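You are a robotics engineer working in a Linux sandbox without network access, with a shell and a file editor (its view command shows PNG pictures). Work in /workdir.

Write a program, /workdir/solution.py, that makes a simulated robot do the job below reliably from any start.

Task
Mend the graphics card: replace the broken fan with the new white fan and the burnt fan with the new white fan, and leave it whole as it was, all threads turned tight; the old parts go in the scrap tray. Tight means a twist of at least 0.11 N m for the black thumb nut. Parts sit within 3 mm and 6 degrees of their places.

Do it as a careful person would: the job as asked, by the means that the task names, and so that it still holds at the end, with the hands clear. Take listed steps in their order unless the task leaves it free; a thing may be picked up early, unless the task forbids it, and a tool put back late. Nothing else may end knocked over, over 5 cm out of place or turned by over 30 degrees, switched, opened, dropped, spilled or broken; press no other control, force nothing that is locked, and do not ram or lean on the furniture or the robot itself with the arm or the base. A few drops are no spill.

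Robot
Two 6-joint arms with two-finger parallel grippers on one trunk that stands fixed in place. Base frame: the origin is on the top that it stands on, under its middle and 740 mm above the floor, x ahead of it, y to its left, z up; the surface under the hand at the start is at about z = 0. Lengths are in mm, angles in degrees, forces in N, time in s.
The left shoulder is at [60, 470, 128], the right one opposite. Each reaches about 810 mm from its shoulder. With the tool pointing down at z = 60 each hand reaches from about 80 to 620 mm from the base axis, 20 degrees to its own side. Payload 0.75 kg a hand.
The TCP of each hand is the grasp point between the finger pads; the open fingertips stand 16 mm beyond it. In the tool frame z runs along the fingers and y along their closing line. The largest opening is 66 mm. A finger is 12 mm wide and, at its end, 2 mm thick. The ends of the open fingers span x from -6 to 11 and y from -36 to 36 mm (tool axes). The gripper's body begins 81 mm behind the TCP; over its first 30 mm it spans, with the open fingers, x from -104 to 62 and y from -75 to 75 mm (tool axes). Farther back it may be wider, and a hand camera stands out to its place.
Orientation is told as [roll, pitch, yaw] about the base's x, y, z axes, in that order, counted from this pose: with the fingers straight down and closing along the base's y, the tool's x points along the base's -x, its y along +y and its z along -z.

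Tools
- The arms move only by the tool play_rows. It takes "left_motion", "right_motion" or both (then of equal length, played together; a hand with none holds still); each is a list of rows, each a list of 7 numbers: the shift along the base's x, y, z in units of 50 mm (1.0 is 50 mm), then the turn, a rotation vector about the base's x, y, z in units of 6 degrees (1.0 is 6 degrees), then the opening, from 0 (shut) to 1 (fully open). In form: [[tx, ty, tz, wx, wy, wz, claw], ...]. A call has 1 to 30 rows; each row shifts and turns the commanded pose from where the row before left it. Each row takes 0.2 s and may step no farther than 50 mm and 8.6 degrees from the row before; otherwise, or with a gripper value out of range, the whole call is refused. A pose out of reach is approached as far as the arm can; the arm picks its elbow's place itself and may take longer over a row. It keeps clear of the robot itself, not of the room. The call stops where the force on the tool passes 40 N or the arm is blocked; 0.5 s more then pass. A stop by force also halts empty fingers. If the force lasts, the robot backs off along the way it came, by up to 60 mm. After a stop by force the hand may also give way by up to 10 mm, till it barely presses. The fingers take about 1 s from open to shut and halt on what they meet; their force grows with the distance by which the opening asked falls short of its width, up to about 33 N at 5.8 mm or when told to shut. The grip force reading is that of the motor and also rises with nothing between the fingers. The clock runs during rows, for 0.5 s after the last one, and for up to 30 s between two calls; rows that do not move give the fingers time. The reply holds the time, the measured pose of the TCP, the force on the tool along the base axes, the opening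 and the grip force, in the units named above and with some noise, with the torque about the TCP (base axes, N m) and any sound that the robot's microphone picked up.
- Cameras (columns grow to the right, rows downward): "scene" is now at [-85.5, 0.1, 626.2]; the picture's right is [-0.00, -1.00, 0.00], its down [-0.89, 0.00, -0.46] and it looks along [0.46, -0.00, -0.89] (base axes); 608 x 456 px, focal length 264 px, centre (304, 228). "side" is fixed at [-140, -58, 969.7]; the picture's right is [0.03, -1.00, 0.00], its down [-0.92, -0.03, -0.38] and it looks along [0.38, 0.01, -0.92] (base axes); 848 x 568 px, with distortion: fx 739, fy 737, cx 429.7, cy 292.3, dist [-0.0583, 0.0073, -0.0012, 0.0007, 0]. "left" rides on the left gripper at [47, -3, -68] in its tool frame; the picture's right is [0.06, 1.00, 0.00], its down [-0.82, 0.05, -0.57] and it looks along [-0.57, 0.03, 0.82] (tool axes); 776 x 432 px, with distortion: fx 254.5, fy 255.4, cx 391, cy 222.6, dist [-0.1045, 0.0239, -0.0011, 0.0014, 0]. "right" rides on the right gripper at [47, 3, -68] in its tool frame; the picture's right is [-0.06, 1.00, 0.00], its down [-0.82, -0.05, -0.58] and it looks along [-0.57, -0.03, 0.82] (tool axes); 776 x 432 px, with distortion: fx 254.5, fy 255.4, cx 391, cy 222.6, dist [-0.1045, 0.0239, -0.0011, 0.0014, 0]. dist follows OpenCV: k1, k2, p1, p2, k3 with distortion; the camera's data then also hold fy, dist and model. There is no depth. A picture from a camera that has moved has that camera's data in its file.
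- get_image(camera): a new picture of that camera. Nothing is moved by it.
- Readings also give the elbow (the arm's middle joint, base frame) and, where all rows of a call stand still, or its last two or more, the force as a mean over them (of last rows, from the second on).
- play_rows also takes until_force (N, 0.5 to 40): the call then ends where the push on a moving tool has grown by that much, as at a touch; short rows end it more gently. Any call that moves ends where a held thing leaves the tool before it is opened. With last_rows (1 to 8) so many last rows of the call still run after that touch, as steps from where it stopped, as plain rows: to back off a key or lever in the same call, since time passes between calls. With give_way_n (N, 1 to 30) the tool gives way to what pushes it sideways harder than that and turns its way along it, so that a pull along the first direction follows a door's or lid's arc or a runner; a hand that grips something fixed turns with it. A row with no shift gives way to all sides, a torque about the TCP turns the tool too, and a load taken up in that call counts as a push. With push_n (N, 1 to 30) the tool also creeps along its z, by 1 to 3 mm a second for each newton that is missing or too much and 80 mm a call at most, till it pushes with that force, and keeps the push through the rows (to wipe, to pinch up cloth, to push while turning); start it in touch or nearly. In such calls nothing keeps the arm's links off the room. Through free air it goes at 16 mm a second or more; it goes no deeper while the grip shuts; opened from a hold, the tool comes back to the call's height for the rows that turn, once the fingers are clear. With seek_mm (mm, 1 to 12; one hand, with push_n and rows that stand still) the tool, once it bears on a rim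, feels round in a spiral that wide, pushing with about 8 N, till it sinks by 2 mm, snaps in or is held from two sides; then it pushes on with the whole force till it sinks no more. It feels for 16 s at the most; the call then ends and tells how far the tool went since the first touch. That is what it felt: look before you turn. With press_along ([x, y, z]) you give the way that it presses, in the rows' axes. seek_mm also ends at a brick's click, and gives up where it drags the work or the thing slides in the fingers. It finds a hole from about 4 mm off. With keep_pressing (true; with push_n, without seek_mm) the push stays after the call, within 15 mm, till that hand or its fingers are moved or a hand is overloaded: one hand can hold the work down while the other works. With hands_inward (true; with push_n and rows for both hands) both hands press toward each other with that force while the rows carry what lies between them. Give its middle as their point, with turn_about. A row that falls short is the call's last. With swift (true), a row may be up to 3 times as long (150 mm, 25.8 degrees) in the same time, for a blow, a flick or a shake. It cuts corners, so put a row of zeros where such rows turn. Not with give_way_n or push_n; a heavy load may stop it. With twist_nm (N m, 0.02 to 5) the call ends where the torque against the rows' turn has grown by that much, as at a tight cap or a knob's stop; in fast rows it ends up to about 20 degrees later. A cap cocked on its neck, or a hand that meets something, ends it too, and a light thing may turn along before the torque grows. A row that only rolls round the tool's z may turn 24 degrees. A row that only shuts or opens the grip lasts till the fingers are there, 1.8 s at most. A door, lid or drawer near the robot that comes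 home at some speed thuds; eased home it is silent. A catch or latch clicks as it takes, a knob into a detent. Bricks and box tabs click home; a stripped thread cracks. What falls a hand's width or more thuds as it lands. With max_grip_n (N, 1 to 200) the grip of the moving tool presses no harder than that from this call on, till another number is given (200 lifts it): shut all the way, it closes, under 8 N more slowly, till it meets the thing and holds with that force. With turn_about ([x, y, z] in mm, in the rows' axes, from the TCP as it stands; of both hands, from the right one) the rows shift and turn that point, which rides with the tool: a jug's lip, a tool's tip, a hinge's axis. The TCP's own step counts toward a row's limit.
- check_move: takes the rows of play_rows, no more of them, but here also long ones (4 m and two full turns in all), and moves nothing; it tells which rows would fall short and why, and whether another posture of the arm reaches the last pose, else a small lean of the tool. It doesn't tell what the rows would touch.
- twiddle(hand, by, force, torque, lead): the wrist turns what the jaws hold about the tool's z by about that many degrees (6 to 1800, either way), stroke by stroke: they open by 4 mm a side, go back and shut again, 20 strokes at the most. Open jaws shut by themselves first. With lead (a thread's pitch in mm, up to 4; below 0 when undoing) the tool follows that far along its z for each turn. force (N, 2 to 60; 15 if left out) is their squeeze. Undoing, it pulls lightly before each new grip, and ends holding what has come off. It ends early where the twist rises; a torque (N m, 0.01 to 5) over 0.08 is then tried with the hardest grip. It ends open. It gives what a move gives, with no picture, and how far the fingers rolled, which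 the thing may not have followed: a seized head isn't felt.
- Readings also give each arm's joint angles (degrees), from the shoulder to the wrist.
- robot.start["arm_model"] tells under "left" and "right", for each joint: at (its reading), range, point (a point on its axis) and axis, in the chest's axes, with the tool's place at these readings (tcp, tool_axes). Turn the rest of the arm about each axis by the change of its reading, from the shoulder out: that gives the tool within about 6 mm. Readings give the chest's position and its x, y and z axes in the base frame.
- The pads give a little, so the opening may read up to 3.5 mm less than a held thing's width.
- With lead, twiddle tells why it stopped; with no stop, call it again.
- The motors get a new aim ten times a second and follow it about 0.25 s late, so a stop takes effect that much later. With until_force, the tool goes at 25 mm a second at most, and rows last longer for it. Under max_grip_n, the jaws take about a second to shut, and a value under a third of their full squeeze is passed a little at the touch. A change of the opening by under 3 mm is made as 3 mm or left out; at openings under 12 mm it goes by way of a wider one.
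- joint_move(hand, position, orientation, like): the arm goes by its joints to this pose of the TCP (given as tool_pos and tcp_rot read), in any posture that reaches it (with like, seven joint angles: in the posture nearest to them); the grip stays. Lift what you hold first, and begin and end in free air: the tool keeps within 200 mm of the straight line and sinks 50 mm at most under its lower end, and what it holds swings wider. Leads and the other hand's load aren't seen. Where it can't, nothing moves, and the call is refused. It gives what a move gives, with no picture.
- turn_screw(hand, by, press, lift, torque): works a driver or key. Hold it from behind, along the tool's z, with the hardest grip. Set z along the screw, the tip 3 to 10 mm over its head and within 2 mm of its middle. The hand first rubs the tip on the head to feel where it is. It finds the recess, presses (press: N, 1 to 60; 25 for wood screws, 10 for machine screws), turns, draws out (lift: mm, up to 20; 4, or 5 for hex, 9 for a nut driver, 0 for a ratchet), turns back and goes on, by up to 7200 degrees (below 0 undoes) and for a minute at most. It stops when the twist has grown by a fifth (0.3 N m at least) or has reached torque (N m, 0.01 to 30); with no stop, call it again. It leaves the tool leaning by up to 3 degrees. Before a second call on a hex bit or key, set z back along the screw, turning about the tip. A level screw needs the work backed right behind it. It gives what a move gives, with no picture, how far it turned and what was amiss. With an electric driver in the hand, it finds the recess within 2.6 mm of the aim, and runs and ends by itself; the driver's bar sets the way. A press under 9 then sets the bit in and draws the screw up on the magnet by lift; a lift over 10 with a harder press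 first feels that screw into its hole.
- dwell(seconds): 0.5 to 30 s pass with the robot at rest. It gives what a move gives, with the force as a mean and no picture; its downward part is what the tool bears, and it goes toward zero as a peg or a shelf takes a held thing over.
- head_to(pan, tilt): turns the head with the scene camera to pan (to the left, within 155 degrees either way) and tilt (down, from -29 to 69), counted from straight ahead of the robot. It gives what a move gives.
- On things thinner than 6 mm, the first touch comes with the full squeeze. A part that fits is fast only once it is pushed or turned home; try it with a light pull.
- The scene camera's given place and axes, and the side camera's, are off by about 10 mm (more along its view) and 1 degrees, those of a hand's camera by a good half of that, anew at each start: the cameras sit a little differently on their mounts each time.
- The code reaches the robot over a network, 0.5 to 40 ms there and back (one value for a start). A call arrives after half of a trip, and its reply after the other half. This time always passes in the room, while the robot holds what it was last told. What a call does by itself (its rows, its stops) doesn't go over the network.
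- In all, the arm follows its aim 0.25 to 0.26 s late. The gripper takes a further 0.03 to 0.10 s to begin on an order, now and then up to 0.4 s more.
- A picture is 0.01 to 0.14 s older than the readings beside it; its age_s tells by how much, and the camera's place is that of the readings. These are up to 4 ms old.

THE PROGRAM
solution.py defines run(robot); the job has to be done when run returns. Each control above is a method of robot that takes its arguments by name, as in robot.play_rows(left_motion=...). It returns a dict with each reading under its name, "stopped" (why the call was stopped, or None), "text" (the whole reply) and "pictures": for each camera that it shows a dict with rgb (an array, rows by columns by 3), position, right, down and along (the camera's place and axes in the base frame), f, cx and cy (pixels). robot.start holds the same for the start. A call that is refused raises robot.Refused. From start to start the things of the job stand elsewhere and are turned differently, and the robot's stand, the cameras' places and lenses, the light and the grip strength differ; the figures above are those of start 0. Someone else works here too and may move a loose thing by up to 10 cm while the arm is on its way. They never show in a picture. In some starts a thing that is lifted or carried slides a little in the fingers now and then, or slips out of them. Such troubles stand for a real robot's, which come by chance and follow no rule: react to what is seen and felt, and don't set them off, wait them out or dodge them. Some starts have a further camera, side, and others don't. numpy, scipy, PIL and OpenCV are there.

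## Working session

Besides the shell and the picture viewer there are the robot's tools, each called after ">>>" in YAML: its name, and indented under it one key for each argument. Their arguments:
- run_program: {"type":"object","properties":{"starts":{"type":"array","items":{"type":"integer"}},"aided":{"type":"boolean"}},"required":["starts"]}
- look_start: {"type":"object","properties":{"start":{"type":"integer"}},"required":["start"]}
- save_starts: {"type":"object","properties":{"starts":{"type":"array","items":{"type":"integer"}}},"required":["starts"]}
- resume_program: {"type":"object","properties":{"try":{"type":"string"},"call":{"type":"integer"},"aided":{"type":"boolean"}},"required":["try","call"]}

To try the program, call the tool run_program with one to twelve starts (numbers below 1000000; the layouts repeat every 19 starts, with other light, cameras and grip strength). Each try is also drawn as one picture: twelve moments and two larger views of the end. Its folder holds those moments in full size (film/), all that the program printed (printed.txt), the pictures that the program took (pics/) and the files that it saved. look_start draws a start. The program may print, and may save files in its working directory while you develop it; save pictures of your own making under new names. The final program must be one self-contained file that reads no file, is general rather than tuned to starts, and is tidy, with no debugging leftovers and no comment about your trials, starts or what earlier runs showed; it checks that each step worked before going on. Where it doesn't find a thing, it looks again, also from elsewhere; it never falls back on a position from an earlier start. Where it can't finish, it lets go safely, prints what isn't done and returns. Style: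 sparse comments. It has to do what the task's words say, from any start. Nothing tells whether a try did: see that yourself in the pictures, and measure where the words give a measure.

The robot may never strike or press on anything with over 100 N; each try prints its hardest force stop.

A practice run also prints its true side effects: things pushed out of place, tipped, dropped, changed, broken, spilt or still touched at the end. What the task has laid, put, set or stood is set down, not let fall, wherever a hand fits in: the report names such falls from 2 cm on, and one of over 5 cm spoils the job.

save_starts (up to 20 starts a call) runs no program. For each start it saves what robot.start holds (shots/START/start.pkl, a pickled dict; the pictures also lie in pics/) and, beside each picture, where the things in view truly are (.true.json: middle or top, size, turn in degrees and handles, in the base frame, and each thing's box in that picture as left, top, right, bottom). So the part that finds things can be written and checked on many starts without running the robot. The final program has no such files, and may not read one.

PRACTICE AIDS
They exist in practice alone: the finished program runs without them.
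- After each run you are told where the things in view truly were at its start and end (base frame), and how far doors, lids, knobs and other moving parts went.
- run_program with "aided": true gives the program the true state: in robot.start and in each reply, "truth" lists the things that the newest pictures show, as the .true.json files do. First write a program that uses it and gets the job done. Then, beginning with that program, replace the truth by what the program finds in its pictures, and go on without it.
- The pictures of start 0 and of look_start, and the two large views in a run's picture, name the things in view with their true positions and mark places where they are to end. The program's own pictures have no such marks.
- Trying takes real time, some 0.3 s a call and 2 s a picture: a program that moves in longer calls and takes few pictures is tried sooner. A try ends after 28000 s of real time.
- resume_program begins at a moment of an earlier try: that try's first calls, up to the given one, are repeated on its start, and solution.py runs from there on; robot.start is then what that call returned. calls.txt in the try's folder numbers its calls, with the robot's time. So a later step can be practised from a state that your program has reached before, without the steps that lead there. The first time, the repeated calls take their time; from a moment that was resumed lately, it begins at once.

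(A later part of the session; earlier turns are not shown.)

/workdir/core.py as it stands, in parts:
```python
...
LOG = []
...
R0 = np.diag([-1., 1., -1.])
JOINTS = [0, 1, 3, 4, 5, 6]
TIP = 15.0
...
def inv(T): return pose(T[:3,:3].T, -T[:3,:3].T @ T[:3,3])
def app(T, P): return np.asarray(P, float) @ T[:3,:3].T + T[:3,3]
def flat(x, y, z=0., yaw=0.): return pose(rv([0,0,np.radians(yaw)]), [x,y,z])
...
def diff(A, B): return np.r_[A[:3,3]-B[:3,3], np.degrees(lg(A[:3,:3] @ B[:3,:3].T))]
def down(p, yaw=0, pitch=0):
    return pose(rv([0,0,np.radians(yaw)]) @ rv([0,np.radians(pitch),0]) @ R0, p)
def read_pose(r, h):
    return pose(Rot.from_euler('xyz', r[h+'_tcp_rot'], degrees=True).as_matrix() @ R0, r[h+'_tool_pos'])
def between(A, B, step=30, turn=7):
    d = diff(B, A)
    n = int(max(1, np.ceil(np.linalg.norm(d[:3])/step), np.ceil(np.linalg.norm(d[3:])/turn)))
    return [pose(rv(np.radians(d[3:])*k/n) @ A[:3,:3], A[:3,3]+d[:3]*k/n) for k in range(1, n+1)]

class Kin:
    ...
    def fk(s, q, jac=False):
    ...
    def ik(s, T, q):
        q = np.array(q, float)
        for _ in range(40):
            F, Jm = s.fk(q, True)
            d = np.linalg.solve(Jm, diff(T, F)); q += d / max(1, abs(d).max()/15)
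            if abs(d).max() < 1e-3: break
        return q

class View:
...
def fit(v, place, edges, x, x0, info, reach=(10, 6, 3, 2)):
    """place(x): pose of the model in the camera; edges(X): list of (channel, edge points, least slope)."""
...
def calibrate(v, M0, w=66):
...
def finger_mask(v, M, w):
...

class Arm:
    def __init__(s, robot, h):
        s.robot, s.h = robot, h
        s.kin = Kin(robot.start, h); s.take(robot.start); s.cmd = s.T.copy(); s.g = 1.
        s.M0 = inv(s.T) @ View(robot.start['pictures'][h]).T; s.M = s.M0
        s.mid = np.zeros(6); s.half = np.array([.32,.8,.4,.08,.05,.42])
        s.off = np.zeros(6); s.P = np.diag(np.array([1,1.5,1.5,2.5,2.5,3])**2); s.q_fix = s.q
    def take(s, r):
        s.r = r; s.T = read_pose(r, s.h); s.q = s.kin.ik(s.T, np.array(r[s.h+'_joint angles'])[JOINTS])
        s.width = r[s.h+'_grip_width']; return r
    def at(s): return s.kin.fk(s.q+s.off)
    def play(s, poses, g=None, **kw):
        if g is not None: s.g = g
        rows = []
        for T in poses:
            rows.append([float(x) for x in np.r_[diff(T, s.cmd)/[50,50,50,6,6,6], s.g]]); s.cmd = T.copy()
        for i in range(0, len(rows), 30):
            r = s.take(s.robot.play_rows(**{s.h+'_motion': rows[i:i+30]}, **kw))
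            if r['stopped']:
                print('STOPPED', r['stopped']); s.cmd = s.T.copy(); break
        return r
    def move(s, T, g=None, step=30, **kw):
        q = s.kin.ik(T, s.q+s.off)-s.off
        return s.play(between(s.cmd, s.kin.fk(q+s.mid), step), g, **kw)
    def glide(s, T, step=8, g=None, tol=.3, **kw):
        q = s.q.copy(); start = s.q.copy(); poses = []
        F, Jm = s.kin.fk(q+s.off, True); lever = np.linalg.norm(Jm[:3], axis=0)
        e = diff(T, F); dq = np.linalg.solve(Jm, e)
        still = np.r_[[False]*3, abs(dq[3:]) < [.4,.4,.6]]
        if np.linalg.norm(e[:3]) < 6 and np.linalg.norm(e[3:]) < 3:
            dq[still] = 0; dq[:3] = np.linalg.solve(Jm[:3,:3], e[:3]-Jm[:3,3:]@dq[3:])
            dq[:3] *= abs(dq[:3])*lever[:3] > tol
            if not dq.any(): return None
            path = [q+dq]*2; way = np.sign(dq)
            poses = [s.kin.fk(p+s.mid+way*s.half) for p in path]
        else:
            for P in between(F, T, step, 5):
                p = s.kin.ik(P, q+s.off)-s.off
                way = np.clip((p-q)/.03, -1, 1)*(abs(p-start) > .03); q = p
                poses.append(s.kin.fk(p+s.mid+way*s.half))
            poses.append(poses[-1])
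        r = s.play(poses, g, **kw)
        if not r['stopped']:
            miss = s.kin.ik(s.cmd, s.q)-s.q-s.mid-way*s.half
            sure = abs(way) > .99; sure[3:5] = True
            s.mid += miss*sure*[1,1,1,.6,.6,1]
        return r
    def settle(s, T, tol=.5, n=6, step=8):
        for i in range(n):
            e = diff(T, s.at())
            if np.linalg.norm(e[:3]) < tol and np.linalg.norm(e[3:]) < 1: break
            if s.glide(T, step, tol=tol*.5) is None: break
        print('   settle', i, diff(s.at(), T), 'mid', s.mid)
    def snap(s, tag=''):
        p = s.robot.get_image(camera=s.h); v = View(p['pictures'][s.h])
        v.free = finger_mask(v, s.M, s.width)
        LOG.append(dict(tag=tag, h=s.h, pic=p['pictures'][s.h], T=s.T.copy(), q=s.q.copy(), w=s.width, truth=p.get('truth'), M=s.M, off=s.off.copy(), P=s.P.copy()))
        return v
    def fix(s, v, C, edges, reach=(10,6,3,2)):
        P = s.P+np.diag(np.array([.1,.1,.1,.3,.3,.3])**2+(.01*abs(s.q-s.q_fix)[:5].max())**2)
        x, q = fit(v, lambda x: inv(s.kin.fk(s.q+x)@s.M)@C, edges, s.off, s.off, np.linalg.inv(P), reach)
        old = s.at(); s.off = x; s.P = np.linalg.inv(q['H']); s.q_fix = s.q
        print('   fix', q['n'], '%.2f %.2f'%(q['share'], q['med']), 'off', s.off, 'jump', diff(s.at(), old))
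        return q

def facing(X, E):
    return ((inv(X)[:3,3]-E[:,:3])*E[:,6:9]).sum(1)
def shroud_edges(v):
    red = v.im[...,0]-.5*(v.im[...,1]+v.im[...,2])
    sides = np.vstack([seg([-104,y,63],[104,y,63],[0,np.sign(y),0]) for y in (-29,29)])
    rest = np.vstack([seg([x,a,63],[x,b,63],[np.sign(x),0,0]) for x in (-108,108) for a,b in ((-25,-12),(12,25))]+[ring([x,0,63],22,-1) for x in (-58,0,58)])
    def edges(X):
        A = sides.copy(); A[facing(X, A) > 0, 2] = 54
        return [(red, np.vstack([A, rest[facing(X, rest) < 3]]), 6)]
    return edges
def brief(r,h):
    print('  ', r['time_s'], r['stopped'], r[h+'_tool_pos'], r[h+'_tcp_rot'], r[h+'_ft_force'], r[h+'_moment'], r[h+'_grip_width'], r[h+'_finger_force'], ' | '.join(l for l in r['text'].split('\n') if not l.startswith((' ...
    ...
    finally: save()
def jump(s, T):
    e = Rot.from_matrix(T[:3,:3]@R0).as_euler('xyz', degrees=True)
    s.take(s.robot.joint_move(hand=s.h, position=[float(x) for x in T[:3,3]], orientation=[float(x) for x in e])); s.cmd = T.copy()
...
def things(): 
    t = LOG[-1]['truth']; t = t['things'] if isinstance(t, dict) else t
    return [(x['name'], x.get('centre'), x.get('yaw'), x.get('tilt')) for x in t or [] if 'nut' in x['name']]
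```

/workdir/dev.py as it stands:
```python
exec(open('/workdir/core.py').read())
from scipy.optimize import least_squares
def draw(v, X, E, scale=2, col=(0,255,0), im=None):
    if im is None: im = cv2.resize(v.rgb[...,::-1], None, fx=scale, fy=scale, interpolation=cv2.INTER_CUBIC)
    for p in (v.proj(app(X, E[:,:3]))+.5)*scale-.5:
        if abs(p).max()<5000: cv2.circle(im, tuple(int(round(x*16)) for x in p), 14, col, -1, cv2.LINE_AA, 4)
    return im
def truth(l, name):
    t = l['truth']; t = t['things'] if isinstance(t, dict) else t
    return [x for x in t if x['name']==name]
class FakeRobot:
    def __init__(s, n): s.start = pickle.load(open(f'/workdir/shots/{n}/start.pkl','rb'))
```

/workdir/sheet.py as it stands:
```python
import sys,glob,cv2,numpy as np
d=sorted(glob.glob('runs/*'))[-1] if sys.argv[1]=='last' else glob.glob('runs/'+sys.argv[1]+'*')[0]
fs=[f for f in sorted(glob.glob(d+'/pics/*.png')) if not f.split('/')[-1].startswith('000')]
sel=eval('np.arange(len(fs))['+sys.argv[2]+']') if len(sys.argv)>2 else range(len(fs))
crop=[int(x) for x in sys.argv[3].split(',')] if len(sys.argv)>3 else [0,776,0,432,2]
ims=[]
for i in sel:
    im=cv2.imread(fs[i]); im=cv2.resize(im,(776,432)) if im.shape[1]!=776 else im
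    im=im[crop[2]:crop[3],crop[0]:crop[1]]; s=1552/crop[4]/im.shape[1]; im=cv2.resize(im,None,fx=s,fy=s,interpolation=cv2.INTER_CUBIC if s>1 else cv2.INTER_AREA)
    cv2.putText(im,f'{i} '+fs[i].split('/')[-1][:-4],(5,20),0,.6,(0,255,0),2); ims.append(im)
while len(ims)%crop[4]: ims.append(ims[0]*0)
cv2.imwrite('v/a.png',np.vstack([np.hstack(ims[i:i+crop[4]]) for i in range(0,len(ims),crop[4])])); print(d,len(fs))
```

View /workdir/start0/pics/000_side.png

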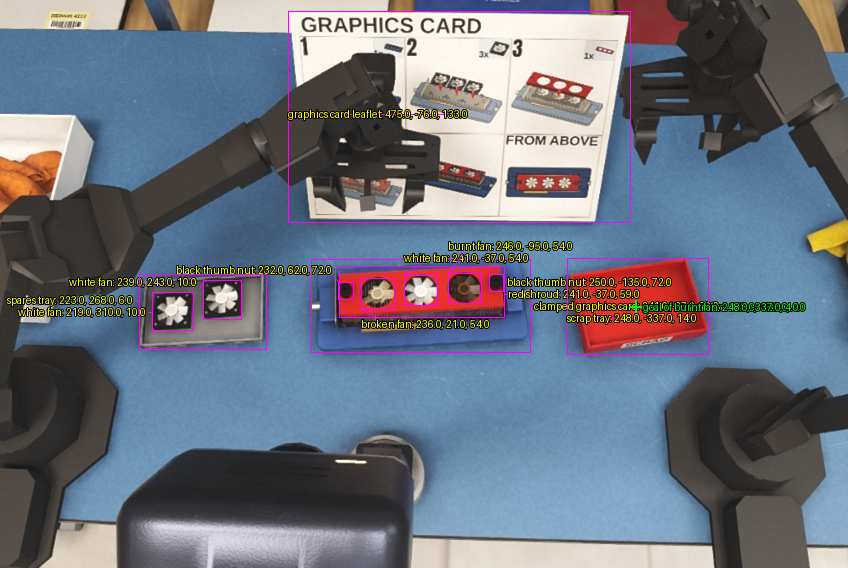

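View /workdir/start0/pics/000_left.png

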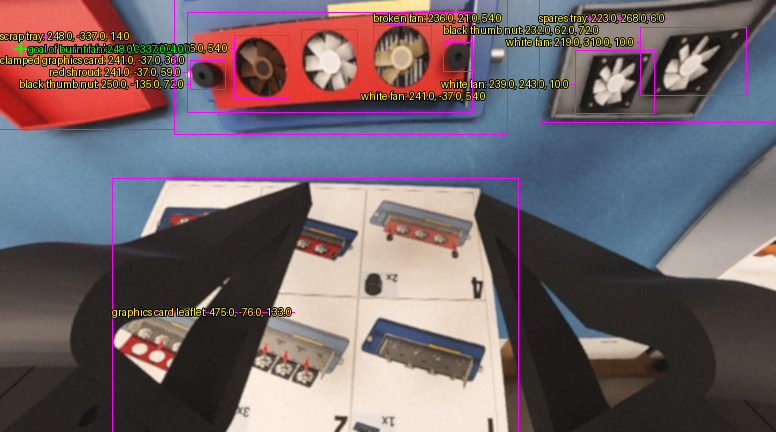

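```bash
cd /workdir && cat > t1.py <<'E'
import pickle, numpy as np, matplotlib
E
python -c "import matplotlib" ; python - <<'E'
import pickle, numpy as np
np.set_printoptions(precision=2,suppress=True,linewidth=200)
L=pickle.load(open('/workdir/runs/008_start0/log.pkl','rb'))
R=[l for l in L if l[0][0]=='rand']
U=np.array([l[1] for l in R]); Q=np.array([l[2] for l in R])
for j in range(3):
    print('joint',j)
    pre=U[1:,j]-Q[:-1,j]; post=U[1:,j]-Q[1:,j]; mv=Q[1:,j]-Q[:-1,j]
    o=np.argsort(pre)
    print(' '.join('%.2f:%.2f(%.2f)'%(pre[i],mv[i],post[i]) for i in o))
E
```

```text
joint 0
-0.84:-0.54(-0.30) -0.81:-0.49(-0.31) -0.80:-0.63(-0.17) -0.79:-0.48(-0.30) -0.70:-0.36(-0.34) -0.70:-0.35(-0.35) -0.66:-0.53(-0.13) -0.65:-0.30(-0.35) -0.64:-0.43(-0.21) -0.63:-0.14(-0.49) -0.54:-0.30(-0.24) -0.54:-0.18(-0.35) -0.53:-0.22(-0.31) -0.48:-0.16(-0.32) -0.40:-0.10(-0.30) -0.40:-0.03(-0.37) -0.37:-0.05(-0.32) -0.36:-0.11(-0.25) -0.33:-0.22(-0.11) -0.32:-0.07(-0.25) -0.32:0.01(-0.33) -0.32:-0.02(-0.30) -0.29:-0.09(-0.20) -0.25:0.03(-0.28) -0.25:-0.05(-0.19) -0.24:0.00(-0.24) -0.18:-0.02(-0.16) -0.18:-0.02(-0.15) -0.17:-0.08(-0.09) -0.13:0.00(-0.13) -0.13:0.02(-0.15) -0.12:-0.01(-0.11) -0.07:0.02(-0.09) -0.06:0.01(-0.07) -0.03:0.02(-0.05) -0.02:0.00(-0.02) 0.01:-0.03(0.04) 0.02:-0.01(0.03) 0.02:0.04(-0.02) 0.02:0.01(0.01) 0.03:-0.01(0.04) 0.04:-0.05(0.09) 0.06:0.00(0.05) 0.06:0.04(0.02) 0.09:-0.03(0.11) 0.10:0.01(0.09) 0.15:0.01(0.14) 0.17:-0.03(0.21) 0.19:0.04(0.15) 0.19:-0.03(0.22) 0.23:0.01(0.22) 0.26:-0.04(0.31) 0.26:-0.03(0.30) 0.27:-0.00(0.27) 0.27:-0.03(0.30) 0.28:0.09(0.19) 0.32:0.04(0.29) 0.34:-0.11(0.44) 0.34:0.03(0.31) 0.34:0.00(0.34) 0.34:-0.03(0.37) 0.40:0.02(0.38) 0.42:0.10(0.32) 0.43:-0.01(0.44) 0.44:0.07(0.37) 0.45:0.10(0.35) 0.45:0.03(0.42) 0.46:0.03(0.43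) 0.49:0.00(0.49) 0.53:0.05(0.47) 0.55:0.07(0.48) 0.56:0.02(0.53) 0.60:0.17(0.43) 0.60:0.13(0.47) 0.60:-0.01(0.61) 0.62:0.04(0.58) 0.63:0.33(0.30) 0.68:0.19(0.49) 0.70:0.36(0.34) 0.71:0.10(0.61) 0.76:0.32(0.44) 0.77:0.46(0.31) 0.79:0.37(0.42) 0.80:0.41(0.39) 0.88:0.36(0.52) 0.89:0.45(0.44) 0.90:0.71(0.19) 0.95:0.40(0.55) 0.96:0.45(0.50)
joint 1
-2.81:-0.79(-2.02) -2.53:-0.85(-1.68) -2.52:-0.77(-1.75) -2.49:-0.72(-1.77) -2.30:-0.73(-1.57) -2.29:-0.49(-1.80) -2.19:-0.42(-1.77) -2.12:-0.55(-1.57) -2.10:-0.53(-1.56) -2.04:-0.36(-1.68) -1.97:-0.56(-1.41) -1.96:-0.37(-1.59) -1.90:-0.45(-1.45) -1.87:-0.25(-1.62) -1.85:-0.18(-1.66) -1.84:-0.03(-1.81) -1.83:-0.19(-1.64) -1.81:-0.02(-1.79) -1.79:-0.12(-1.67) -1.73:-0.18(-1.56) -1.68:-0.06(-1.63) -1.66:0.02(-1.68) -1.64:-0.14(-1.49) -1.62:-0.09(-1.53) -1.62:-0.03(-1.59) -1.59:-0.18(-1.42) -1.56:-0.03(-1.53) -1.54:0.04(-1.58) -1.53:-0.05(-1.47) -1.52:0.01(-1.53) -1.49:-0.04(-1.45) -1.40:-0.05(-1.35) -1.40:-0.01(-1.39) -1.38:-0.07(-1.31) -1.25:-0.03(-1.22) -1.25:-0.04(-1.21) -1.20:-0.03(-1.17) -1.19:-0.00(-1.18) -1.13:-0.05(-1.08) -1.10:0.03(-1.12) -1.06:0.04(-1.10) -1.05:0.08(-1.13) -0.85:-0.01(-0.85) -0.84:-0.00(-0.83) -0.83:-0.07(-0.75) -0.81:-0.02(-0.79) -0.81:-0.03(-0.78) -0.77:0.03(-0.81) -0.77:-0.01(-0.76) -0.75:0.03(-0.78) -0.75:-0.01(-0.74) -0.69:-0.00(-0.69) -0.65:0.01(-0.66) -0.59:-0.02(-0.57) -0.57:-0.05(-0.51) -0.54:0.01(-0.55) -0.53:0.09(-0.62) -0.52:-0.04(-0.48) -0.51:-0.03(-0.48) -0.49:0.07(-0.56) -0.47:-0.02(-0.45) -0.46:-0.11(-0.36) -0.44:0.02(-0.47) -0.40:-0.01(-0.39) -0.39:0.05(-0.44) -0.35:-0.02(-0.33) -0.30:0.01(-0.31) -0.22:0.04(-0.26) -0.15:0.33(-0.48) -0.14:0.10(-0.25) -0.14:0.27(-0.41) -0.11:0.14(-0.25) -0.08:0.21(-0.30) -0.08:0.26(-0.34) -0.08:0.37(-0.45) -0.05:0.27(-0.31) -0.04:0.26(-0.30) -0.03:0.31(-0.34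) 0.07:0.36(-0.29) 0.13:0.40(-0.27) 0.15:0.29(-0.14) 0.17:0.29(-0.11) 0.19:0.49(-0.29) 0.55:0.94(-0.39) 0.59:0.77(-0.17) 0.61:0.73(-0.12) 0.64:0.93(-0.29) 0.76:1.20(-0.44) 0.82:1.13(-0.31)
joint 2
-2.42:-1.30(-1.12) -2.34:-0.74(-1.60) -2.30:-1.44(-0.86) -2.29:-1.24(-1.05) -2.09:-0.84(-1.25) -2.02:-0.65(-1.37) -2.01:-0.88(-1.12) -2.00:-0.96(-1.03) -1.95:-0.91(-1.04) -1.84:-0.79(-1.05) -1.83:-0.67(-1.16) -1.79:-0.68(-1.11) -1.77:-0.62(-1.16) -1.76:-0.82(-0.94) -1.65:-0.46(-1.19) -1.62:-0.15(-1.47) -1.57:-0.62(-0.95) -1.56:-0.42(-1.14) -1.53:-0.31(-1.22) -1.49:-0.53(-0.96) -1.44:-0.53(-0.92) -1.44:-0.61(-0.83) -1.42:-0.37(-1.05) -1.40:-0.06(-1.35) -1.40:-0.36(-1.04) -1.39:-0.16(-1.23) -1.33:-0.01(-1.32) -1.31:-0.08(-1.23) -1.30:-0.07(-1.23) -1.26:-0.29(-0.97) -1.22:0.12(-1.34) -1.19:-0.17(-1.02) -1.18:-0.20(-0.99) -1.18:0.03(-1.21) -1.13:-0.03(-1.10) -1.12:-0.01(-1.11) -1.10:-0.10(-0.99) -1.08:0.02(-1.10) -1.08:-0.13(-0.95) -1.06:-0.02(-1.04) -1.02:0.01(-1.03) -0.98:-0.05(-0.93) -0.95:-0.04(-0.91) -0.90:-0.02(-0.88) -0.90:0.04(-0.94) -0.85:-0.00(-0.85) -0.82:0.04(-0.87) -0.73:-0.02(-0.72) -0.68:-0.08(-0.60) -0.63:0.03(-0.66) -0.61:0.07(-0.68) -0.59:0.02(-0.61) -0.56:0.03(-0.58) -0.53:-0.01(-0.51) -0.53:0.09(-0.62) -0.48:-0.13(-0.35) -0.48:0.17(-0.64) -0.47:0.05(-0.52) -0.42:0.11(-0.52) -0.29:0.07(-0.36) -0.26:0.09(-0.35) -0.26:0.02(-0.28) -0.20:0.18(-0.38) -0.20:0.19(-0.39) -0.17:0.26(-0.43) -0.15:0.37(-0.52) -0.10:0.67(-0.77) -0.09:0.68(-0.76) 0.00:0.58(-0.57) 0.05:0.31(-0.26) 0.07:0.23(-0.15) 0.13:0.70(-0.57) 0.19:0.73(-0.54) 0.20:0.49(-0.30) 0.21:0.20(0.01) 0.29:0.63(-0.34) 0.30:0.71(-0.41) 0.33:0.79(-0.46) 0.33:0.48(-0.15) 0.34:0.84(-0.50) 0.36:0.85(-0.48) 0.37:0.15(0.22) 0.44:1.01(-0.56) 0.52:0.97(-0.44) 0.64:0.88(-0.24) 0.65:0.82(-0.17) 0.65:0.87(-0.22) 0.67:1.32(-0.64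) 0.78:1.06(-0.28)Traceback (most recent call last):
  File "<string>", line 1, in <module>
    import matplotlib
ModuleNotFoundError: No module named 'matplotlib'
```

```bash
cd /workdir && cat runs/007_start0/printed.txt | head -80; cat runs/006_start0/printed.txt | head -60
```

```text
   1.2 None [287.1, 22.9, 218.4] [1.8, 1.0, -0.5] [0.8, -0.7, 2.4] [0.04, 0.0, -0.01] 66.0 0.0 
[ 0.01 -0.51 -0.09 -0.08 -0.11 -0.01]
   fix 180 1.00 0.12 off [ 0.36  0.17 -0.18  0.36 -1.08 -0.13] jump [-2.57 -5.73 -0.62 -1.15 -0.05 -0.46]
   settle 5 [-0.49  1.18  2.11 -0.24 -0.12  0.22] mid [-0.1  -0.64 -0.8  -0.06  0.01 -0.23]
   fix 141 0.92 0.10 off [ 0.32  0.33 -0.39  0.51 -0.96 -0.24] jump [ 0.01 -0.6  -0.19  0.02  0.16 -0.04]
[ 66.79  18.9   88.21  -0.43  73.71 -87.32] [-0.11 -1.41 -0.42 -0.06  0.08 -0.45] [-99.64  -0.63 104.01   0.09  -0.24]
[  66.8    18.85   88.26   -0.41   73.76 -157.03] [-0.12 -1.39 -0.44 -0.05 -0.03 -0.75] [-100.05   -0.79  104.11    0.13   -0.15]
[ 66.77  18.91  88.26  -0.45  73.98 -98.54] [-0.09 -1.42 -0.47 -0.05 -0.2   0.77] [-100.86   -0.82  103.69   -0.19   -0.02]
[ 66.76  18.86  88.42  -0.43  73.87 -38.56] [-0.09 -1.36 -0.65 -0.05 -0.04  0.77] [-101.16   -0.89  103.3    -0.14    0.02]
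[66.74 18.81 88.43 -0.38 74.03 21.6 ] [-0.08 -1.32 -0.65 -0.05 -0.19  0.59] [-101.68   -1.04  103.59   -0.11    0.21]
[66.75 18.77 88.45 -0.44 73.83 81.44] [-0.1  -1.3  -0.63  0.04 -0.05  0.73] [-101.14   -0.69  103.8    -0.01    0.04]
[ 66.73  18.8   88.42  -0.45  73.79 141.42] [-0.07 -1.35 -0.58  0.03 -0.05  0.77] [-101.02   -0.4   103.7     0.01    0.06]
[  66.73   18.79   88.39   -0.56   73.87 -156.65] [-0.05 -1.32 -0.56  0.09 -0.14 -1.12] [-101.3    -0.17  104.     -0.09    0.03]
   settle 5 [ 0.13  0.18  1.29 -0.2  -0.15 -0.08] mid [-0.1  -0.75 -0.88 -0.02  0.08 -0.23]
   29.8 None [234.2, 67.7, 91.6] [-0.7, -0.2, 136.4] [1.6, -5.0, 0.1] [0.01, -0.09, 0.01] 16.8 33.2 
[-98.68  -0.    91.01   0.73   0.07]
   33.0 None [234.3, 67.8, 91.9] [-0.1, -0.7, 75.2] [0.6, -2.0, -0.7] [-0.11, -0.13, -0.07] 16.8 33.1 
[-98.77   0.11  91.31  -0.64  -0.39]
   33.9 None [234.3, 67.7, 91.9] [-0.1, -0.7, 75.5] [-0.3, -0.1, -7.4] [-0.14, -0.06, 0.1] 16.8 32.8 
pull [-98.67   0.1   91.31  -0.64  -0.38] [-0.1  -0.96 -1.16 -0.03  0.38 -0.23]
[('black thumb nut', [232.0, 62.0, 73.0], -145.0, 0), ('black thumb nut', [250.0, -135.0, 72.0], -85.0, 0)]
   settle 5 [-0.68  1.09 -2.1   0.43  0.08 -0.09] mid [-0.17 -0.99 -0.83  0.03  0.02 -0.25]
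   45.2 None [232.7, 69.1, 88.4] [-1.0, -1.3, 136.5] [-1.2, 0.6, 2.0] [-0.06, -0.09, 0.01] 16.4 32.1 
[-100.22   -1.37   87.73   -0.74   -0.07]
   48.4 None [234.8, 68.8, 88.9] [0.6, -1.5, 75.7] [0.2, -0.3, 6.1] [-0.09, 0.01, -0.13] 15.8 33.1 
[-99.73   0.71  88.23   0.64   0.41]
   49.3 None [234.1, 68.6, 89.7] [0.8, -1.5, 75.8] [-3.3, 2.7, -16.1] [-0.04, -0.15, 0.07] 15.8 32.6 
pull [-99.59  -0.01  89.03   0.69   0.69] [-0.17 -1.19 -0.96 -0.07  0.15 -0.25]
[('black thumb nut', [231.0, 62.0, 74.0], 145.0, 0), ('black thumb nut', [250.0, -135.0, 72.0], -85.0, 0)]
   settle 5 [ 0.51 -0.92  2.1   0.07 -0.   -0.29] mid [-0.03 -0.99 -0.43  0.01 -0.18 -0.14]
   60.9 None [235.2, 66.2, 94.1] [-0.8, -0.5, 136.2] [1.1, -0.9, -0.6] [0.02, 0.11, 0.03] 16.1 33.8 
[-97.1    0.85  93.48   0.32   0.06]
   64.0 None [232.9, 65.2, 94.5] [0.1, -0.9, 75.2] [-0.1, 0.9, 0.4] [0.11, 0.14, -0.07] 15.9 32.9 
[-96.32  -1.56  93.89  -0.32  -0.15]
   64.9 None [232.9, 65.2, 94.6] [0.1, -0.9, 75.5] [0.3, -3.9, -12.1] [-0.02, -0.04, 0.08] 15.9 32.6 
pull [-96.32  -1.56  93.99  -0.32  -0.14] [-0.03 -1.17 -0.73  0.01  0.1  -0.14]
[('black thumb nut', [231.0, 62.0, 74.0], 87.0, 0), ('black thumb nut', [250.0, -135.0, 72.0], -85.0, 0)]
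[ 0.01 -3.26 -4.53  0.06 -0.52 -0.53] 0.96875
[ 0.29  2.21  3.18 -0.23 -0.05  0.03] 0.953125
   fix 182 1.00 0.12 off [ 0.3   0.24 -0.24  0.49 -1.01 -0.19] jump [-2.49 -5.71 -0.83 -1.13  0.09 -0.44]
   settle 5 [ 0.01  1.07 -1.3   0.36  0.28  0.26] mid [ 0.6  -0.05  0.07 -1.55 -1.46  0.98]
   fix 145 0.92 0.09 off [ 0.35  0.33 -0.42  0.53 -0.95 -0.26] jump [-0.2  -0.79  0.16 -0.03  0.03 -0.11]
   settle 1 [ 0.03  0.38 -0.13 -0.04 -0.04 -0.23] mid [ 0.61  0.03 -0.09 -1.53 -1.39  0.98]
   fix 138 0.88 0.10 off [ 0.33  0.33 -0.41  0.54 -0.89 -0.26] jump [-0.04  0.29 -0.06  0.07  0.03  0.01]
   settle 3 [-0.42 -0.13  0.21 -0.07 -0.02 -0.32] mid [ 0.59  0.07 -0.12 -1.55 -1.39  0.98]
   14.4 None [234.0, 67.8, 90.3] [0.2, 1.0, -84.9] [-2.8, 6.1, 0.6] [-0.04, 0.01, 0.02] 32.0 0.0
   left joints allow a turn about the tool's z of: [150.0, -190.0]
   87.9 None [235.2, 69.8, 80.8] [1.0, -0.5, 66.4] [-0.6, 0.1, 0.2] [0.04, -0.02, 0.0] 65.5 0.0
   fingers rolled: -267.0 | strokes: 5
[-100.78    1.05   80.21   -0.47    1.01  151.  ]
   151.3 None [234.6, 70.4, 82.7] [1.3, 0.0, 84.7] [-0.3, -1.3, 0.8] [0.08, -0.01, -0.02] 66.0 0.0
   fingers rolled: -129.0 | strokes: 3
[-101.43    0.56   82.18   -1.43    2.    169.29]
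   229.0 None [234.7, 70.5, 81.2] [2.2, -0.3, 82.9] [-0.5, -0.5, -0.7] [0.04, -0.05, 0.06] 66.0 0.1
   fingers rolled: -120.0 | strokes: 3
[-101.52    0.7    80.63   -0.81    3.21  167.48]
   308.4 None [234.1, 64.2, 81.1] [2.2, 0.6, 86.5] [-0.4, 0.7, 0.8] [-0.06, -0.02, 0.0] 65.6 0.0
   fingers rolled: -190.0 | strokes: 3
[-95.31  -0.48  80.59  -2.27   3.45 171.05]
```

```bash
cd /workdir && python - <<'E'
s=open('core.py').read()
a=s.index('class Arm:'); b=s.index('def facing(')
new='''class Arm:
    BAND = np.array([.36, .66, .33, .04, .04, .45])
    SCATTER = np.array([.1, .12, .18, .06, .06, .15])
    def __init__(s, robot, h):
        s.robot, s.h = robot, h
        s.kin = Kin(robot.start, h); s.take(robot.start); s.cmd = s.T.copy(); s.u = s.q.copy(); s.g = 1.
        s.M0 = inv(s.T) @ View(robot.start['pictures'][h]).T; s.M = s.M0
        s.fr = np.c_[np.zeros(6), s.BAND]
        s.frP = np.array([np.diag([a, .3*b])**2 for a, b in zip([.15,.4,.3,.1,.1,.15], s.BAND)])
        s.off = np.zeros(6); s.P = np.diag(np.array([1,1.5,1.5,2.5,2.5,3])**2); s.q_fix = s.q
    def take(s, r):
        s.r = r; s.T = read_pose(r, s.h); s.q = s.kin.ik(s.T, np.array(r[s.h+'_joint angles'])[JOINTS])
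        s.width = r[s.h+'_grip_width']; return r
    def at(s): return s.kin.fk(s.q+s.off)
    def lead(s, q, way=0):
        sag = s.kin.fk(q, True)[1][2]*[0, .11, .14, 0, 0, 0]
        return sag+s.fr[:,0]+way*s.fr[:,1]
    def learn(s, way):
        miss = s.u-s.q-s.lead(s.q, way)
        for j in np.flatnonzero(abs(way) > .99):
            h = np.array([1, way[j]]); P = s.frP[j]; P[0,0] += (.3*s.SCATTER[j])**2
            k = P@h/(h@P@h+s.SCATTER[j]**2)
            s.fr[j] += k*miss[j]; s.frP[j] = P-np.outer(k, h@P)
    def play(s, us, g=None, **kw):
        """us: joint aims, one a row; g: one opening or one for each row."""
        rows = []; q0 = s.q
        for u, s.g in zip(us, np.broadcast_to(s.g if g is None else g, len(us))):
            T = s.kin.fk(u)
            rows.append([float(x) for x in np.r_[diff(T, s.cmd)/[50,50,50,6,6,6], s.g]]); s.cmd = T; s.u = u.copy()
        for i in range(0, len(rows), 30):
            r = s.take(s.robot.play_rows(**{s.h+'_motion': rows[i:i+30]}, **kw))
            if r['stopped']:
                print('STOPPED', r['stopped']); s.cmd = s.T.copy(); s.u = s.q.copy(); s.frP[:,0,0] += .2**2; break
        s.frP[:,0,0] += (.006*abs(s.q-q0)[:5].max())**2
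        return r
    def grip(s, g, **kw): return s.play([s.u], g, **kw)
    def move(s, T, g=None, step=30, free=True, **kw):
        q = s.q; us = []; F = s.at()
        for P in between(F, T, step, 6.5):
            p = s.kin.ik(P, q+s.off)-s.off
            way = np.clip((p-q)/.05, -1, 1); q = p
            us.append(p+s.lead(p, way))
        r = s.play(us+us[-1:], g, **kw)
        if free and not r['stopped']: s.learn(way)
        return r
    def plan(s, T, z, dz, tilt):
        """The joint step to T that leaves as many of the sticky joints alone as it can."""
        F, Jm = s.kin.fk(s.q+s.off, True); arm = F[:3,2]*z
        e = diff(T@flat(0,0,z), F@flat(0,0,z)); Jm[:3] += np.radians(np.cross(Jm[3:].T, arm).T)
        W = np.array([20, 20, 1/dz, 1/tilt, 1/tilt, 10])
        for big in ([], [1], [0], [2], [0,1], [1,2], [0,2], [0,1,2]):
            use = big+[3,4,5]; dq = np.zeros(6)
            dq[use] = np.linalg.lstsq(W[:,None]*Jm[:,use], W*e, rcond=None)[0]
            left = e-Jm@dq
            if abs(left[2]) < dz and np.hypot(*left[3:5]) < tilt and np.hypot(*left[:2]) < .1: break
        return dq, big, e
    def nudge(s, dq, rows=2, free=True, g=None, **kw):
        way = np.sign(dq)*(abs(dq) > [.01,.01,.01,.02,.02,.15])
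        rest = np.clip(s.u-s.q-s.lead(s.q), -s.fr[:,1]/2, s.fr[:,1]/2)*(way == 0)
        base = s.q+s.lead(s.q+dq, way)+rest
        us = [base+dq*k for k in np.linspace(0, 1, rows)] if rows > 2 else [base+dq]*2
        r = s.play(us, g, **kw)
        if free and not r['stopped']: s.learn(way)
        return r
    def settle(s, T, z=TIP, dxy=.4, dz=.8, tilt=1., yaw=.5, n=8):
        for i in range(n):
            dq, big, e = s.plan(T, z, dz, tilt)
            if not big and np.hypot(*e[:2]) < dxy and abs(e[5]) < yaw: break
            if abs(dq).max() > 4: s.move(T, step=15)
            else: s.nudge(dq)
        print('   settle', i, -s.plan(T, z, dz, tilt)[2], 'fr', s.fr.T.ravel())
    def roll(s, by, **kw):
        n = int(np.ceil(abs(by)/23.5)); d = np.r_[0,0,0,0,0,by]
        return s.play([s.u+d*k/n for k in range(1,n+1)], **kw)
    def jump(s, T):
        e = Rot.from_matrix(T[:3,:3]@R0).as_euler('xyz', degrees=True)
        s.take(s.robot.joint_move(hand=s.h, position=[float(x) for x in T[:3,3]], orientation=[float(x) for x in e])); s.cmd = T.copy(); s.u = s.kin.ik(T, s.q)
    def snap(s, tag=''):
        p = s.robot.get_image(camera=s.h); v = View(p['pictures'][s.h])
        v.free = finger_mask(v, s.M, s.width)
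        LOG.append(dict(tag=tag, h=s.h, pic=p['pictures'][s.h], T=s.T.copy(), q=s.q.copy(), w=s.width, truth=p.get('truth'), M=s.M, off=s.off.copy(), P=s.P.copy(), at=s.at()))
        return v
    def fix(s, v, C, edges, reach=(10,6,3,2)):
        P = s.P+np.diag(np.array([.1,.1,.1,.3,.3,.3])**2+(.01*abs(s.q-s.q_fix)[:5].max())**2)
        x, q = fit(v, lambda x: inv(s.kin.fk(s.q+x)@s.M)@C, edges, s.off, s.off, np.linalg.inv(P), reach)
        old = s.at(); s.off = x; s.P = np.linalg.inv(q['H']); s.q_fix = s.q
        LOG[-1]['at'] = s.at()
        print('   fix', q['n'], '%.2f %.2f'%(q['share'], q['med']), 'off', s.off, 'jump', diff(s.at(), old))
        return q

'''
s=s[:a]+new+s[b:]
a=s.index('def jump(s, T):\n    e'); 
s=s[:a]+'''def things(r=None, key='nut'): 
    t = (r or LOG[-1]).get('truth'); t = t['things'] if isinstance(t, dict) else t
    return [(x['name'], x.get('centre'), x.get('yaw'), x.get('tilt')) for x in t or [] if key in x['name']]
'''
open('core.py','w').write(s)
E
python - <<'E'
exec(open('/workdir/dev.py').read())
r=FakeRobot(0)
for h,y in (('left',0),('right',180)):
    a=Arm(r,h); C=flat(241,-37,0,-85)
    q=a.kin.ik(C@down([-99 if h=='left' else 99,0,91],y),a.q); print(q, a.kin.fk(q,True)[1], a.lead(q), a.kin.rng.T)
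for n in range(19):
    t=FakeRobot(n); T=__import__('json').load(open(f'/workdir/shots/{n}/pics/000_side.true.json'))['things']
    tr=[x for x in T if x['name']=='spares tray'][0]; S=flat(*tr['centre'][:2],0,tr['yaw'])
    cd=[x for x in T if x['name'].startswith('clamped')][0]; sc=[x for x in T if x['name']=='scrap tray'][0]
    print(n, cd['centre'][:2], cd['yaw'], sc['centre'][:2], sc['yaw'], tr['centre'][:2], tr['yaw'], [(app(inv(S),x['centre'])[:2].round().tolist(), (x['yaw']-tr['yaw']+180)%360-180) for x in T if x['name']=='white fan' and x['centre'][2]<30])
E
```

```text
[ 67.1   20.29  88.78  -0.02  70.98 -17.93] [[-7.13 -0.25 -2.02 -3.04 -1.36  0.  ]
 [-3.01  0.59  4.79 -1.28  3.21 -0.  ]
 [-0.   -7.74 -4.95  0.    0.   -0.  ]
 [ 0.    0.92  0.92 -0.37  0.92  0.  ]
 [ 0.    0.39  0.39  0.87  0.39 -0.  ]
 [-1.    0.    0.    0.33  0.    1.  ]] [ 0.   -0.85 -0.69  0.    0.    0.  ] [[-175. -104.    2. -175. -105. -175.]
 [ 175.   70.  178.  175.  126.  175.]]
[ 60.43   9.99 104.1   -0.03  65.96 -34.6 ] [[-5.84 -0.32 -2.77 -2.77 -1.72  0.  ]
 [ 3.31 -0.56 -4.89  1.57 -3.03  0.  ]
 [ 0.   -6.71 -4.78  0.    0.   -0.  ]
 [ 0.   -0.87 -0.87  0.45 -0.87  0.  ]
 [ 0.    0.49  0.49  0.79  0.49 -0.  ]
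 [ 1.    0.   -0.   -0.41 -0.   -1.  ]] [ 0.   -0.74 -0.67  0.    0.    0.  ] [[-175. -104.    2. -175. -105. -175.]
 [ 175.   70.  178.  175.  126.  175.]]
0 [241.0, -37.0] -85.0 [248.0, -337.0] -79.0 [223.0, 268.0] -85.0 [([-42.0, -0.0], 0.0), ([26.0, 14.0], -88.0)]
1 [255.0, 57.0] -89.0 [244.0, -255.0] -79.0 [209.0, 365.0] -110.0 [([-43.0, 0.0], 0.0), ([41.0, 0.0], 0.0)]
2 [220.0, 34.0] -108.0 [249.0, -243.0] -74.0 [229.0, 365.0] -119.0 [([-42.0, -0.0], 0.0), ([42.0, 0.0], 0.0)]
3 [221.0, 21.0] -110.0 [251.0, -284.0] -80.0 [218.0, 285.0] -98.0 [([-41.0, 0.0], 0.0), ([43.0, -1.0], 0.0)]
4 [138.0, -31.0] -90.0 [207.0, -299.0] -108.0 [209.0, 319.0] -95.0 [([-42.0, -1.0], 0.0), ([42.0, -0.0], 0.0)]
5 [158.0, -24.0] -96.0 [192.0, -297.0] -113.0 [190.0, 269.0] -96.0 [([-42.0, -0.0], 0.0), ([40.0, 17.0], -99.0)]
6 [222.0, -61.0] -78.0 [238.0, -354.0] -69.0 [203.0, 221.0] -97.0 [([-42.0, -0.0], 0.0), ([42.0, -1.0], 0.0)]
7 [180.0, 147.0] -113.0 [182.0, -180.0] -83.0 [240.0, 424.0] -88.0 [([-42.0, 0.0], 0.0), ([42.0, 1.0], 0.0)]
8 [223.0, 162.0] -81.0 [249.0, -144.0] -79.0 [226.0, 446.0] -90.0 [([-42.0, 13.0], 63.0), ([42.0, 0.0], 0.0)]
9 [215.0, -56.0] -83.0 [250.0, -376.0] -62.0 [183.0, 252.0] -88.0 [([-42.0, 0.0], 0.0), ([42.0, -0.0], 0.0)]
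10 [170.0, 123.0] -103.0 [234.0, -152.0] -57.0 [222.0, 401.0] -120.0 [([-39.0, 14.0], -86.0), ([42.0, -0.0], 0.0)]
11 [248.0, 30.0] -101.0 [214.0, -249.0] -60.0 [233.0, 347.0] -64.0 [([-42.0, -0.0], 0.0), ([41.0, -0.0], 0.0)]
12 [158.0, 28.0] -94.0 [216.0, -259.0] -69.0 [186.0, 301.0] -91.0 [([-42.0, 0.0], 0.0), ([42.0, 1.0], 0.0)]
13 [191.0, 23.0] -81.0 [207.0, -289.0] -119.0 [202.0, 328.0] -82.0 [([-41.0, -0.0], 0.0), ([42.0, 0.0], 0.0)]
14 [170.0, -12.0] -78.0 [220.0, -303.0] -83.0 [239.0, 259.0] -83.0 [([-41.0, 0.0], 0.0), ([42.0, -0.0], 0.0)]
15 [224.0, 25.0] -73.0 [196.0, -262.0] -104.0 [188.0, 295.0] -85.0 [([-42.0, -0.0], 0.0), ([42.0, -1.0], 0.0)]
16 [241.0, -88.0] -88.0 [223.0, -379.0] -67.0 [239.0, 199.0] -107.0 [([-42.0, 1.0], 0.0), ([42.0, 0.0], 0.0)]
17 [217.0, 50.0] -82.0 [203.0, -251.0] -105.0 [203.0, 327.0] -115.0 [([-42.0, 0.0], 0.0), ([42.0, -0.0], 0.0)]
18 [269.0, -95.0] -92.0 [235.0, -373.0] -66.0 [186.0, 237.0] -92.0 [([-42.0, -0.0], 0.0), ([42.0, -1.0], 0.0)]
```

```bash
cd /workdir && cp core.py solution.py && cat >> solution.py <<'E'
def main(robot):
    C=flat(241,-37,0,-85); Ci=inv(C)
    a = Arm(robot,'left')
    a.M,q = calibrate(View(robot.start['pictures']['left']), a.M0)
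    a.jump(a.T)
    a.move(C@down([-99,0,150]))
    v=a.snap('hi'); a.fix(v,C,shroud_edges(v),(24,16,10,6,3,2))
    a.move(C@down([-99,0,112]), g=.45)
    v=a.snap('lo'); a.fix(v,C,shroud_edges(v))
    q=a.q.copy(); a.roll(-150-q[5])
    def goal(z):
        T=Ci@a.at(); return C@down([-99,0,z],np.degrees(np.arctan2(-T[0,1],T[1,1])))
    a.settle(goal(112),dz=2)
    zt=75.
    a.move(goal(zt+TIP),step=10)
    for k in range(14):
        a.settle(goal(zt+TIP),dxy=.6,dz=1)
        a.grip(0); brief(a.r,'left'); z0=a.at()[2,3]
        a.roll(300); print('after roll',(Ci@a.at())[:3,3]); brief(a.r,'left')
        u=a.u.copy(); z1=a.at()[2,3]
        dq=np.zeros(6); dq[1]=-.7; a.nudge(dq,free=False); z2=a.at()[2,3]
        print('PULL',k,z1-z0,z2-z1,things(a.r)); brief(a.r,'left')
        if k%3==0: a.snap('s'); print(things())
        if z2-z1>3:
            a.move(goal(125),step=10); brief(a.r,'left'); a.snap('up'); print(things()); break
        a.play([u],g=0); a.grip(.45); a.roll(-150-a.u[5]); zt+=.7
E
```

```text
(no output)
```

>>> run_program:
  starts: [0]
  aided: true

```text
start 0: the program ran to its end; ended at 99 s after 69 calls; force stops 0; side effects: vga nut0 is still touched; picture: runs/009_start0/film.png
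truly, at the start (base frame, mm): clamped graphics card middle [241.0, -37.0, 36.0], turned -85.0 degrees; white fan middle [219.0, 310.0, 10.0], turned -85.0 degrees; white fan middle [241.0, -37.0, 54.0], turned -85.0 degrees; white fan middle [239.0, 243.0, 10.0], turned -173.0 degrees; red shroud middle [241.0, -37.0, 59.0], turned -85.0 degrees; black thumb nut middle [232.0, 62.0, 72.0], turned -85.0 degrees; black thumb nut middle [250.0, -135.0, 72.0], turned -85.0 degrees; broken fan middle [236.0, 21.0, 54.0], turned -85.0 degrees; burnt fan middle [246.0, -95.0, 54.0], turned -85.0 degrees; vga scrap top [248.0, -337.0, 4.0], turned -79.0 degrees; graphics card leaflet middle [475.0, -76.0, 133.0], turned -89.0 degrees; scrap tray middle [248.0, -337.0, 14.0], turned -79.0 degrees; spares tray middle [223.0, 268.0, 6.0], turned -85.0 degrees
truly, at the end (base frame, mm): clamped graphics card middle [241.0, -37.0, 36.0], turned -85.0 degrees; white fan middle [219.0, 310.0, 10.0], turned -85.0 degrees; white fan middle [241.0, -37.0, 54.0], turned -85.0 degrees; white fan middle [239.0, 243.0, 10.0], turned -173.0 degrees; red shroud middle [241.0, -37.0, 59.0], turned -85.0 degrees; black thumb nut middle [232.0, 64.0, 106.0], turned 146.0 degrees; black thumb nut middle [250.0, -135.0, 72.0], turned -85.0 degrees; broken fan middle [236.0, 21.0, 54.0], turned -85.0 degrees; burnt fan middle [246.0, -95.0, 54.0], turned -85.0 degrees; vga scrap top [248.0, -337.0, 4.0], turned -79.0 degrees; spares tray middle [223.0, 268.0, 6.0], turned -85.0 degrees; graphics card leaflet middle [475.0, -76.0, 133.0], turned -89.0 degrees; scrap tray middle [248.0, -337.0, 14.0], turned -79.0 degrees
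34.1, 67.5, 93.7] [-0.5, -0.8, 81.9] [-0.6, -0.4, 0.7] [0.0, -0.06, -0.11] 15.7 33.1 
PULL 4 0.40246251709984904 -0.00024202042578735927 [('black thumb nut', [232.0, 62.0, 76.0], -32.0, 0), ('black thumb nut', [250.0, -135.0, 72.0], -85.0, 0)]
   63.4 None [234.1, 67.5, 93.7] [-0.5, -0.8, 82.2] [2.1, -7.2, -9.1] [0.08, -0.05, 0.03] 15.7 33.0 
   settle 1 [ 0.12 -0.54  0.81 -0.86 -0.37 -0.4 ] fr [-0.02 -0.21  0.41  0.01 -0.07 -0.06  0.36  0.68  0.36  0.04  0.05  0.47]
   70.1 None [234.6, 67.7, 94.9] [-0.7, 0.4, 143.0] [1.7, -4.6, 0.4] [0.03, 0.04, 0.02] 16.7 33.4 
after roll [-98.68   0.01  95.22]
   73.2 None [234.3, 67.7, 95.6] [-0.6, -0.4, 82.1] [0.9, -1.9, 0.8] [0.04, -0.09, -0.06] 16.7 33.1 
PULL 5 0.7061648658548165 0.0 [('black thumb nut', [232.0, 62.0, 76.0], -91.0, 0), ('black thumb nut', [250.0, -135.0, 72.0], -85.0, 0)]
   74.2 None [234.3, 67.7, 95.6] [-0.6, -0.4, 82.1] [2.4, -7.7, -4.2] [0.04, -0.07, 0.09] 16.7 33.0 
   settle 1 [-0.21 -0.21 -0.1  -0.74 -0.21 -0.3 ] fr [-0.02 -0.21  0.41 -0.01 -0.05 -0.06  0.36  0.68  0.36  0.04  0.05  0.47]
   81.3 None [233.9, 68.1, 94.0] [-0.9, 0.0, 142.8] [-1.0, 2.9, 1.2] [-0.08, 0.01, 0.01] 16.6 32.7 
after roll [-99.18   0.05  93.78]
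   84.4 None [234.3, 68.2, 94.2] [-0.4, -0.8, 81.7] [-2.0, 4.2, 3.2] [0.01, -0.03, -0.09] 16.4 32.9 
PULL 6 0.20178002186045774 2.858313189335604e-05 [('black thumb nut', [232.0, 62.0, 77.0], -156.0, 0), ('black thumb nut', [250.0, -135.0, 72.0], -85.0, 0)]
   85.3 None [234.2, 68.2, 94.2] [-0.4, -0.8, 81.9] [3.8, -9.3, -6.8] [0.13, -0.01, 0.09] 16.3 32.7 
[('black thumb nut', [232.0, 62.0, 77.0], -157.0, 0), ('black thumb nut', [250.0, -135.0, 72.0], -85.0, 0)]
   settle 1 [-0.45  0.12 -0.5  -0.62 -0.05 -0.4 ] fr [-0.02 -0.22  0.41 -0.05 -0.06 -0.06  0.36  0.68  0.36  0.03  0.05  0.47]
   93.2 None [234.0, 68.1, 95.5] [-0.7, 0.1, 142.8] [2.4, -4.6, 0.1] [0.09, 0.06, -0.01] 16.1 33.2 
after roll [-99.51  -0.32  96.11]
   96.4 None [233.9, 68.5, 96.5] [-0.4, -0.6, 81.7] [0.7, -1.4, 0.1] [-0.08, -0.04, -0.14] 15.8 33.1 
PULL 7 1.0032255778078678 4.954899603033695 [('black thumb nut', [232.0, 62.0, 83.0], 146.0, 2), ('black thumb nut', [250.0, -135.0, 72.0], -85.0, 0)]
   97.3 None [233.8, 68.5, 101.4] [-0.7, -0.1, 81.7] [0.8, -3.3, -2.2] [-0.04, -0.08, 0.07] 15.8 32.8 
   98.7 None [234.3, 69.3, 124.1] [-0.2, -1.3, 81.7] [-0.1, 0.4, -2.6] [-0.09, 0.03, -0.04] 15.8 32.8 
[('black thumb nut', [232.0, 64.0, 106.0], 146.0, 1), ('black thumb nut', [250.0, -135.0, 72.0], -85.0, 0)]
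```

```bash
cd /workdir && grep -E "settle|PULL|fix" runs/009_start0/printed.txt | cut -c1-190; python sheet.py last; tail -3 runs/009_start0/calls.txt
```

```text
   fix 196 1.00 0.15 off [ 0.06  0.32 -0.35  0.87 -0.98 -0.45] jump [-1.23 -5.96 -0.67 -1.26  0.4  -0.37]
   fix 146 0.95 0.11 off [ 0.21  0.31 -0.4   0.8  -0.94 -0.43] jump [-0.81 -0.47  0.36  0.   -0.07 -0.16]
   settle 2 [ 0.13 -0.01 -0.64  0.06 -0.27  0.21] fr [-0.02 -0.33  0.37  0.03 -0.22 -0.07  0.36  0.69  0.35  0.04  0.04  0.42]
   settle 1 [ 0.02  0.25 -0.49  0.25 -0.04 -0.  ] fr [-0.02 -0.32  0.41  0.08 -0.29 -0.12  0.36  0.7   0.36  0.04  0.04  0.45]
PULL 0 0.3061599940499491 -0.08216121265402876 [('black thumb nut', [232.0, 62.0, 73.0], -147.0, 0), ('black thumb nut', [250.0, -135.0, 72.0], -85.0, 0)]
   settle 3 [ 0.16  0.24 -0.15 -0.17 -0.11  0.11] fr [-0.02 -0.28  0.41  0.02 -0.17 -0.13  0.36  0.69  0.36  0.04  0.05  0.45]
PULL 1 0.4048068820145829 -2.9891919211877394e-05 [('black thumb nut', [232.0, 62.0, 74.0], 151.0, 0), ('black thumb nut', [250.0, -135.0, 72.0], -85.0, 0)]
   settle 1 [-0.23 -0.51  0.57 -0.38 -0.23 -0.5 ] fr [-0.02 -0.27  0.41  0.03 -0.17 -0.13  0.36  0.68  0.36  0.04  0.05  0.45]
PULL 2 0.6152678974677315 -0.00019252566835348262 [('black thumb nut', [232.0, 62.0, 74.0], 92.0, 0), ('black thumb nut', [250.0, -135.0, 72.0], -85.0, 0)]
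   settle 2 [ 0.2   0.5   0.66 -0.3  -0.29 -0.3 ] fr [-0.02 -0.24  0.41  0.04 -0.12 -0.06  0.36  0.69  0.36  0.04  0.04  0.47]
PULL 3 0.19594024702826118 0.10016721771529546 [('black thumb nut', [232.0, 62.0, 75.0], 28.0, 0), ('black thumb nut', [250.0, -135.0, 72.0], -85.0, 0)]
   settle 0 [ 0.4  -0.23  0.07 -0.44 -0.3   0.  ] fr [-0.02 -0.24  0.41  0.04 -0.12 -0.06  0.36  0.69  0.36  0.04  0.04  0.47]
PULL 4 0.40246251709984904 -0.00024202042578735927 [('black thumb nut', [232.0, 62.0, 76.0], -32.0, 0), ('black thumb nut', [250.0, -135.0, 72.0], -85.0, 0)]
   settle 1 [ 0.12 -0.54  0.81 -0.86 -0.37 -0.4 ] fr [-0.02 -0.21  0.41  0.01 -0.07 -0.06  0.36  0.68  0.36  0.04  0.05  0.47]
PULL 5 0.7061648658548165 0.0 [('black thumb nut', [232.0, 62.0, 76.0], -91.0, 0), ('black thumb nut', [250.0, -135.0, 72.0], -85.0, 0)]
   settle 1 [-0.21 -0.21 -0.1  -0.74 -0.21 -0.3 ] fr [-0.02 -0.21  0.41 -0.01 -0.05 -0.06  0.36  0.68  0.36  0.04  0.05  0.47]
PULL 6 0.20178002186045774 2.858313189335604e-05 [('black thumb nut', [232.0, 62.0, 77.0], -156.0, 0), ('black thumb nut', [250.0, -135.0, 72.0], -85.0, 0)]
   settle 1 [-0.45  0.12 -0.5  -0.62 -0.05 -0.4 ] fr [-0.02 -0.22  0.41 -0.05 -0.06 -0.06  0.36  0.68  0.36  0.03  0.05  0.47]
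PULL 7 1.0032255778078678 4.954899603033695 [('black thumb nut', [232.0, 62.0, 83.0], 146.0, 2), ('black thumb nut', [250.0, -135.0, 72.0], -85.0, 0)]
runs/009_start0 6
67 97.3 s play_rows
68 98.7 s play_rows
69 98.7 s get_image
```

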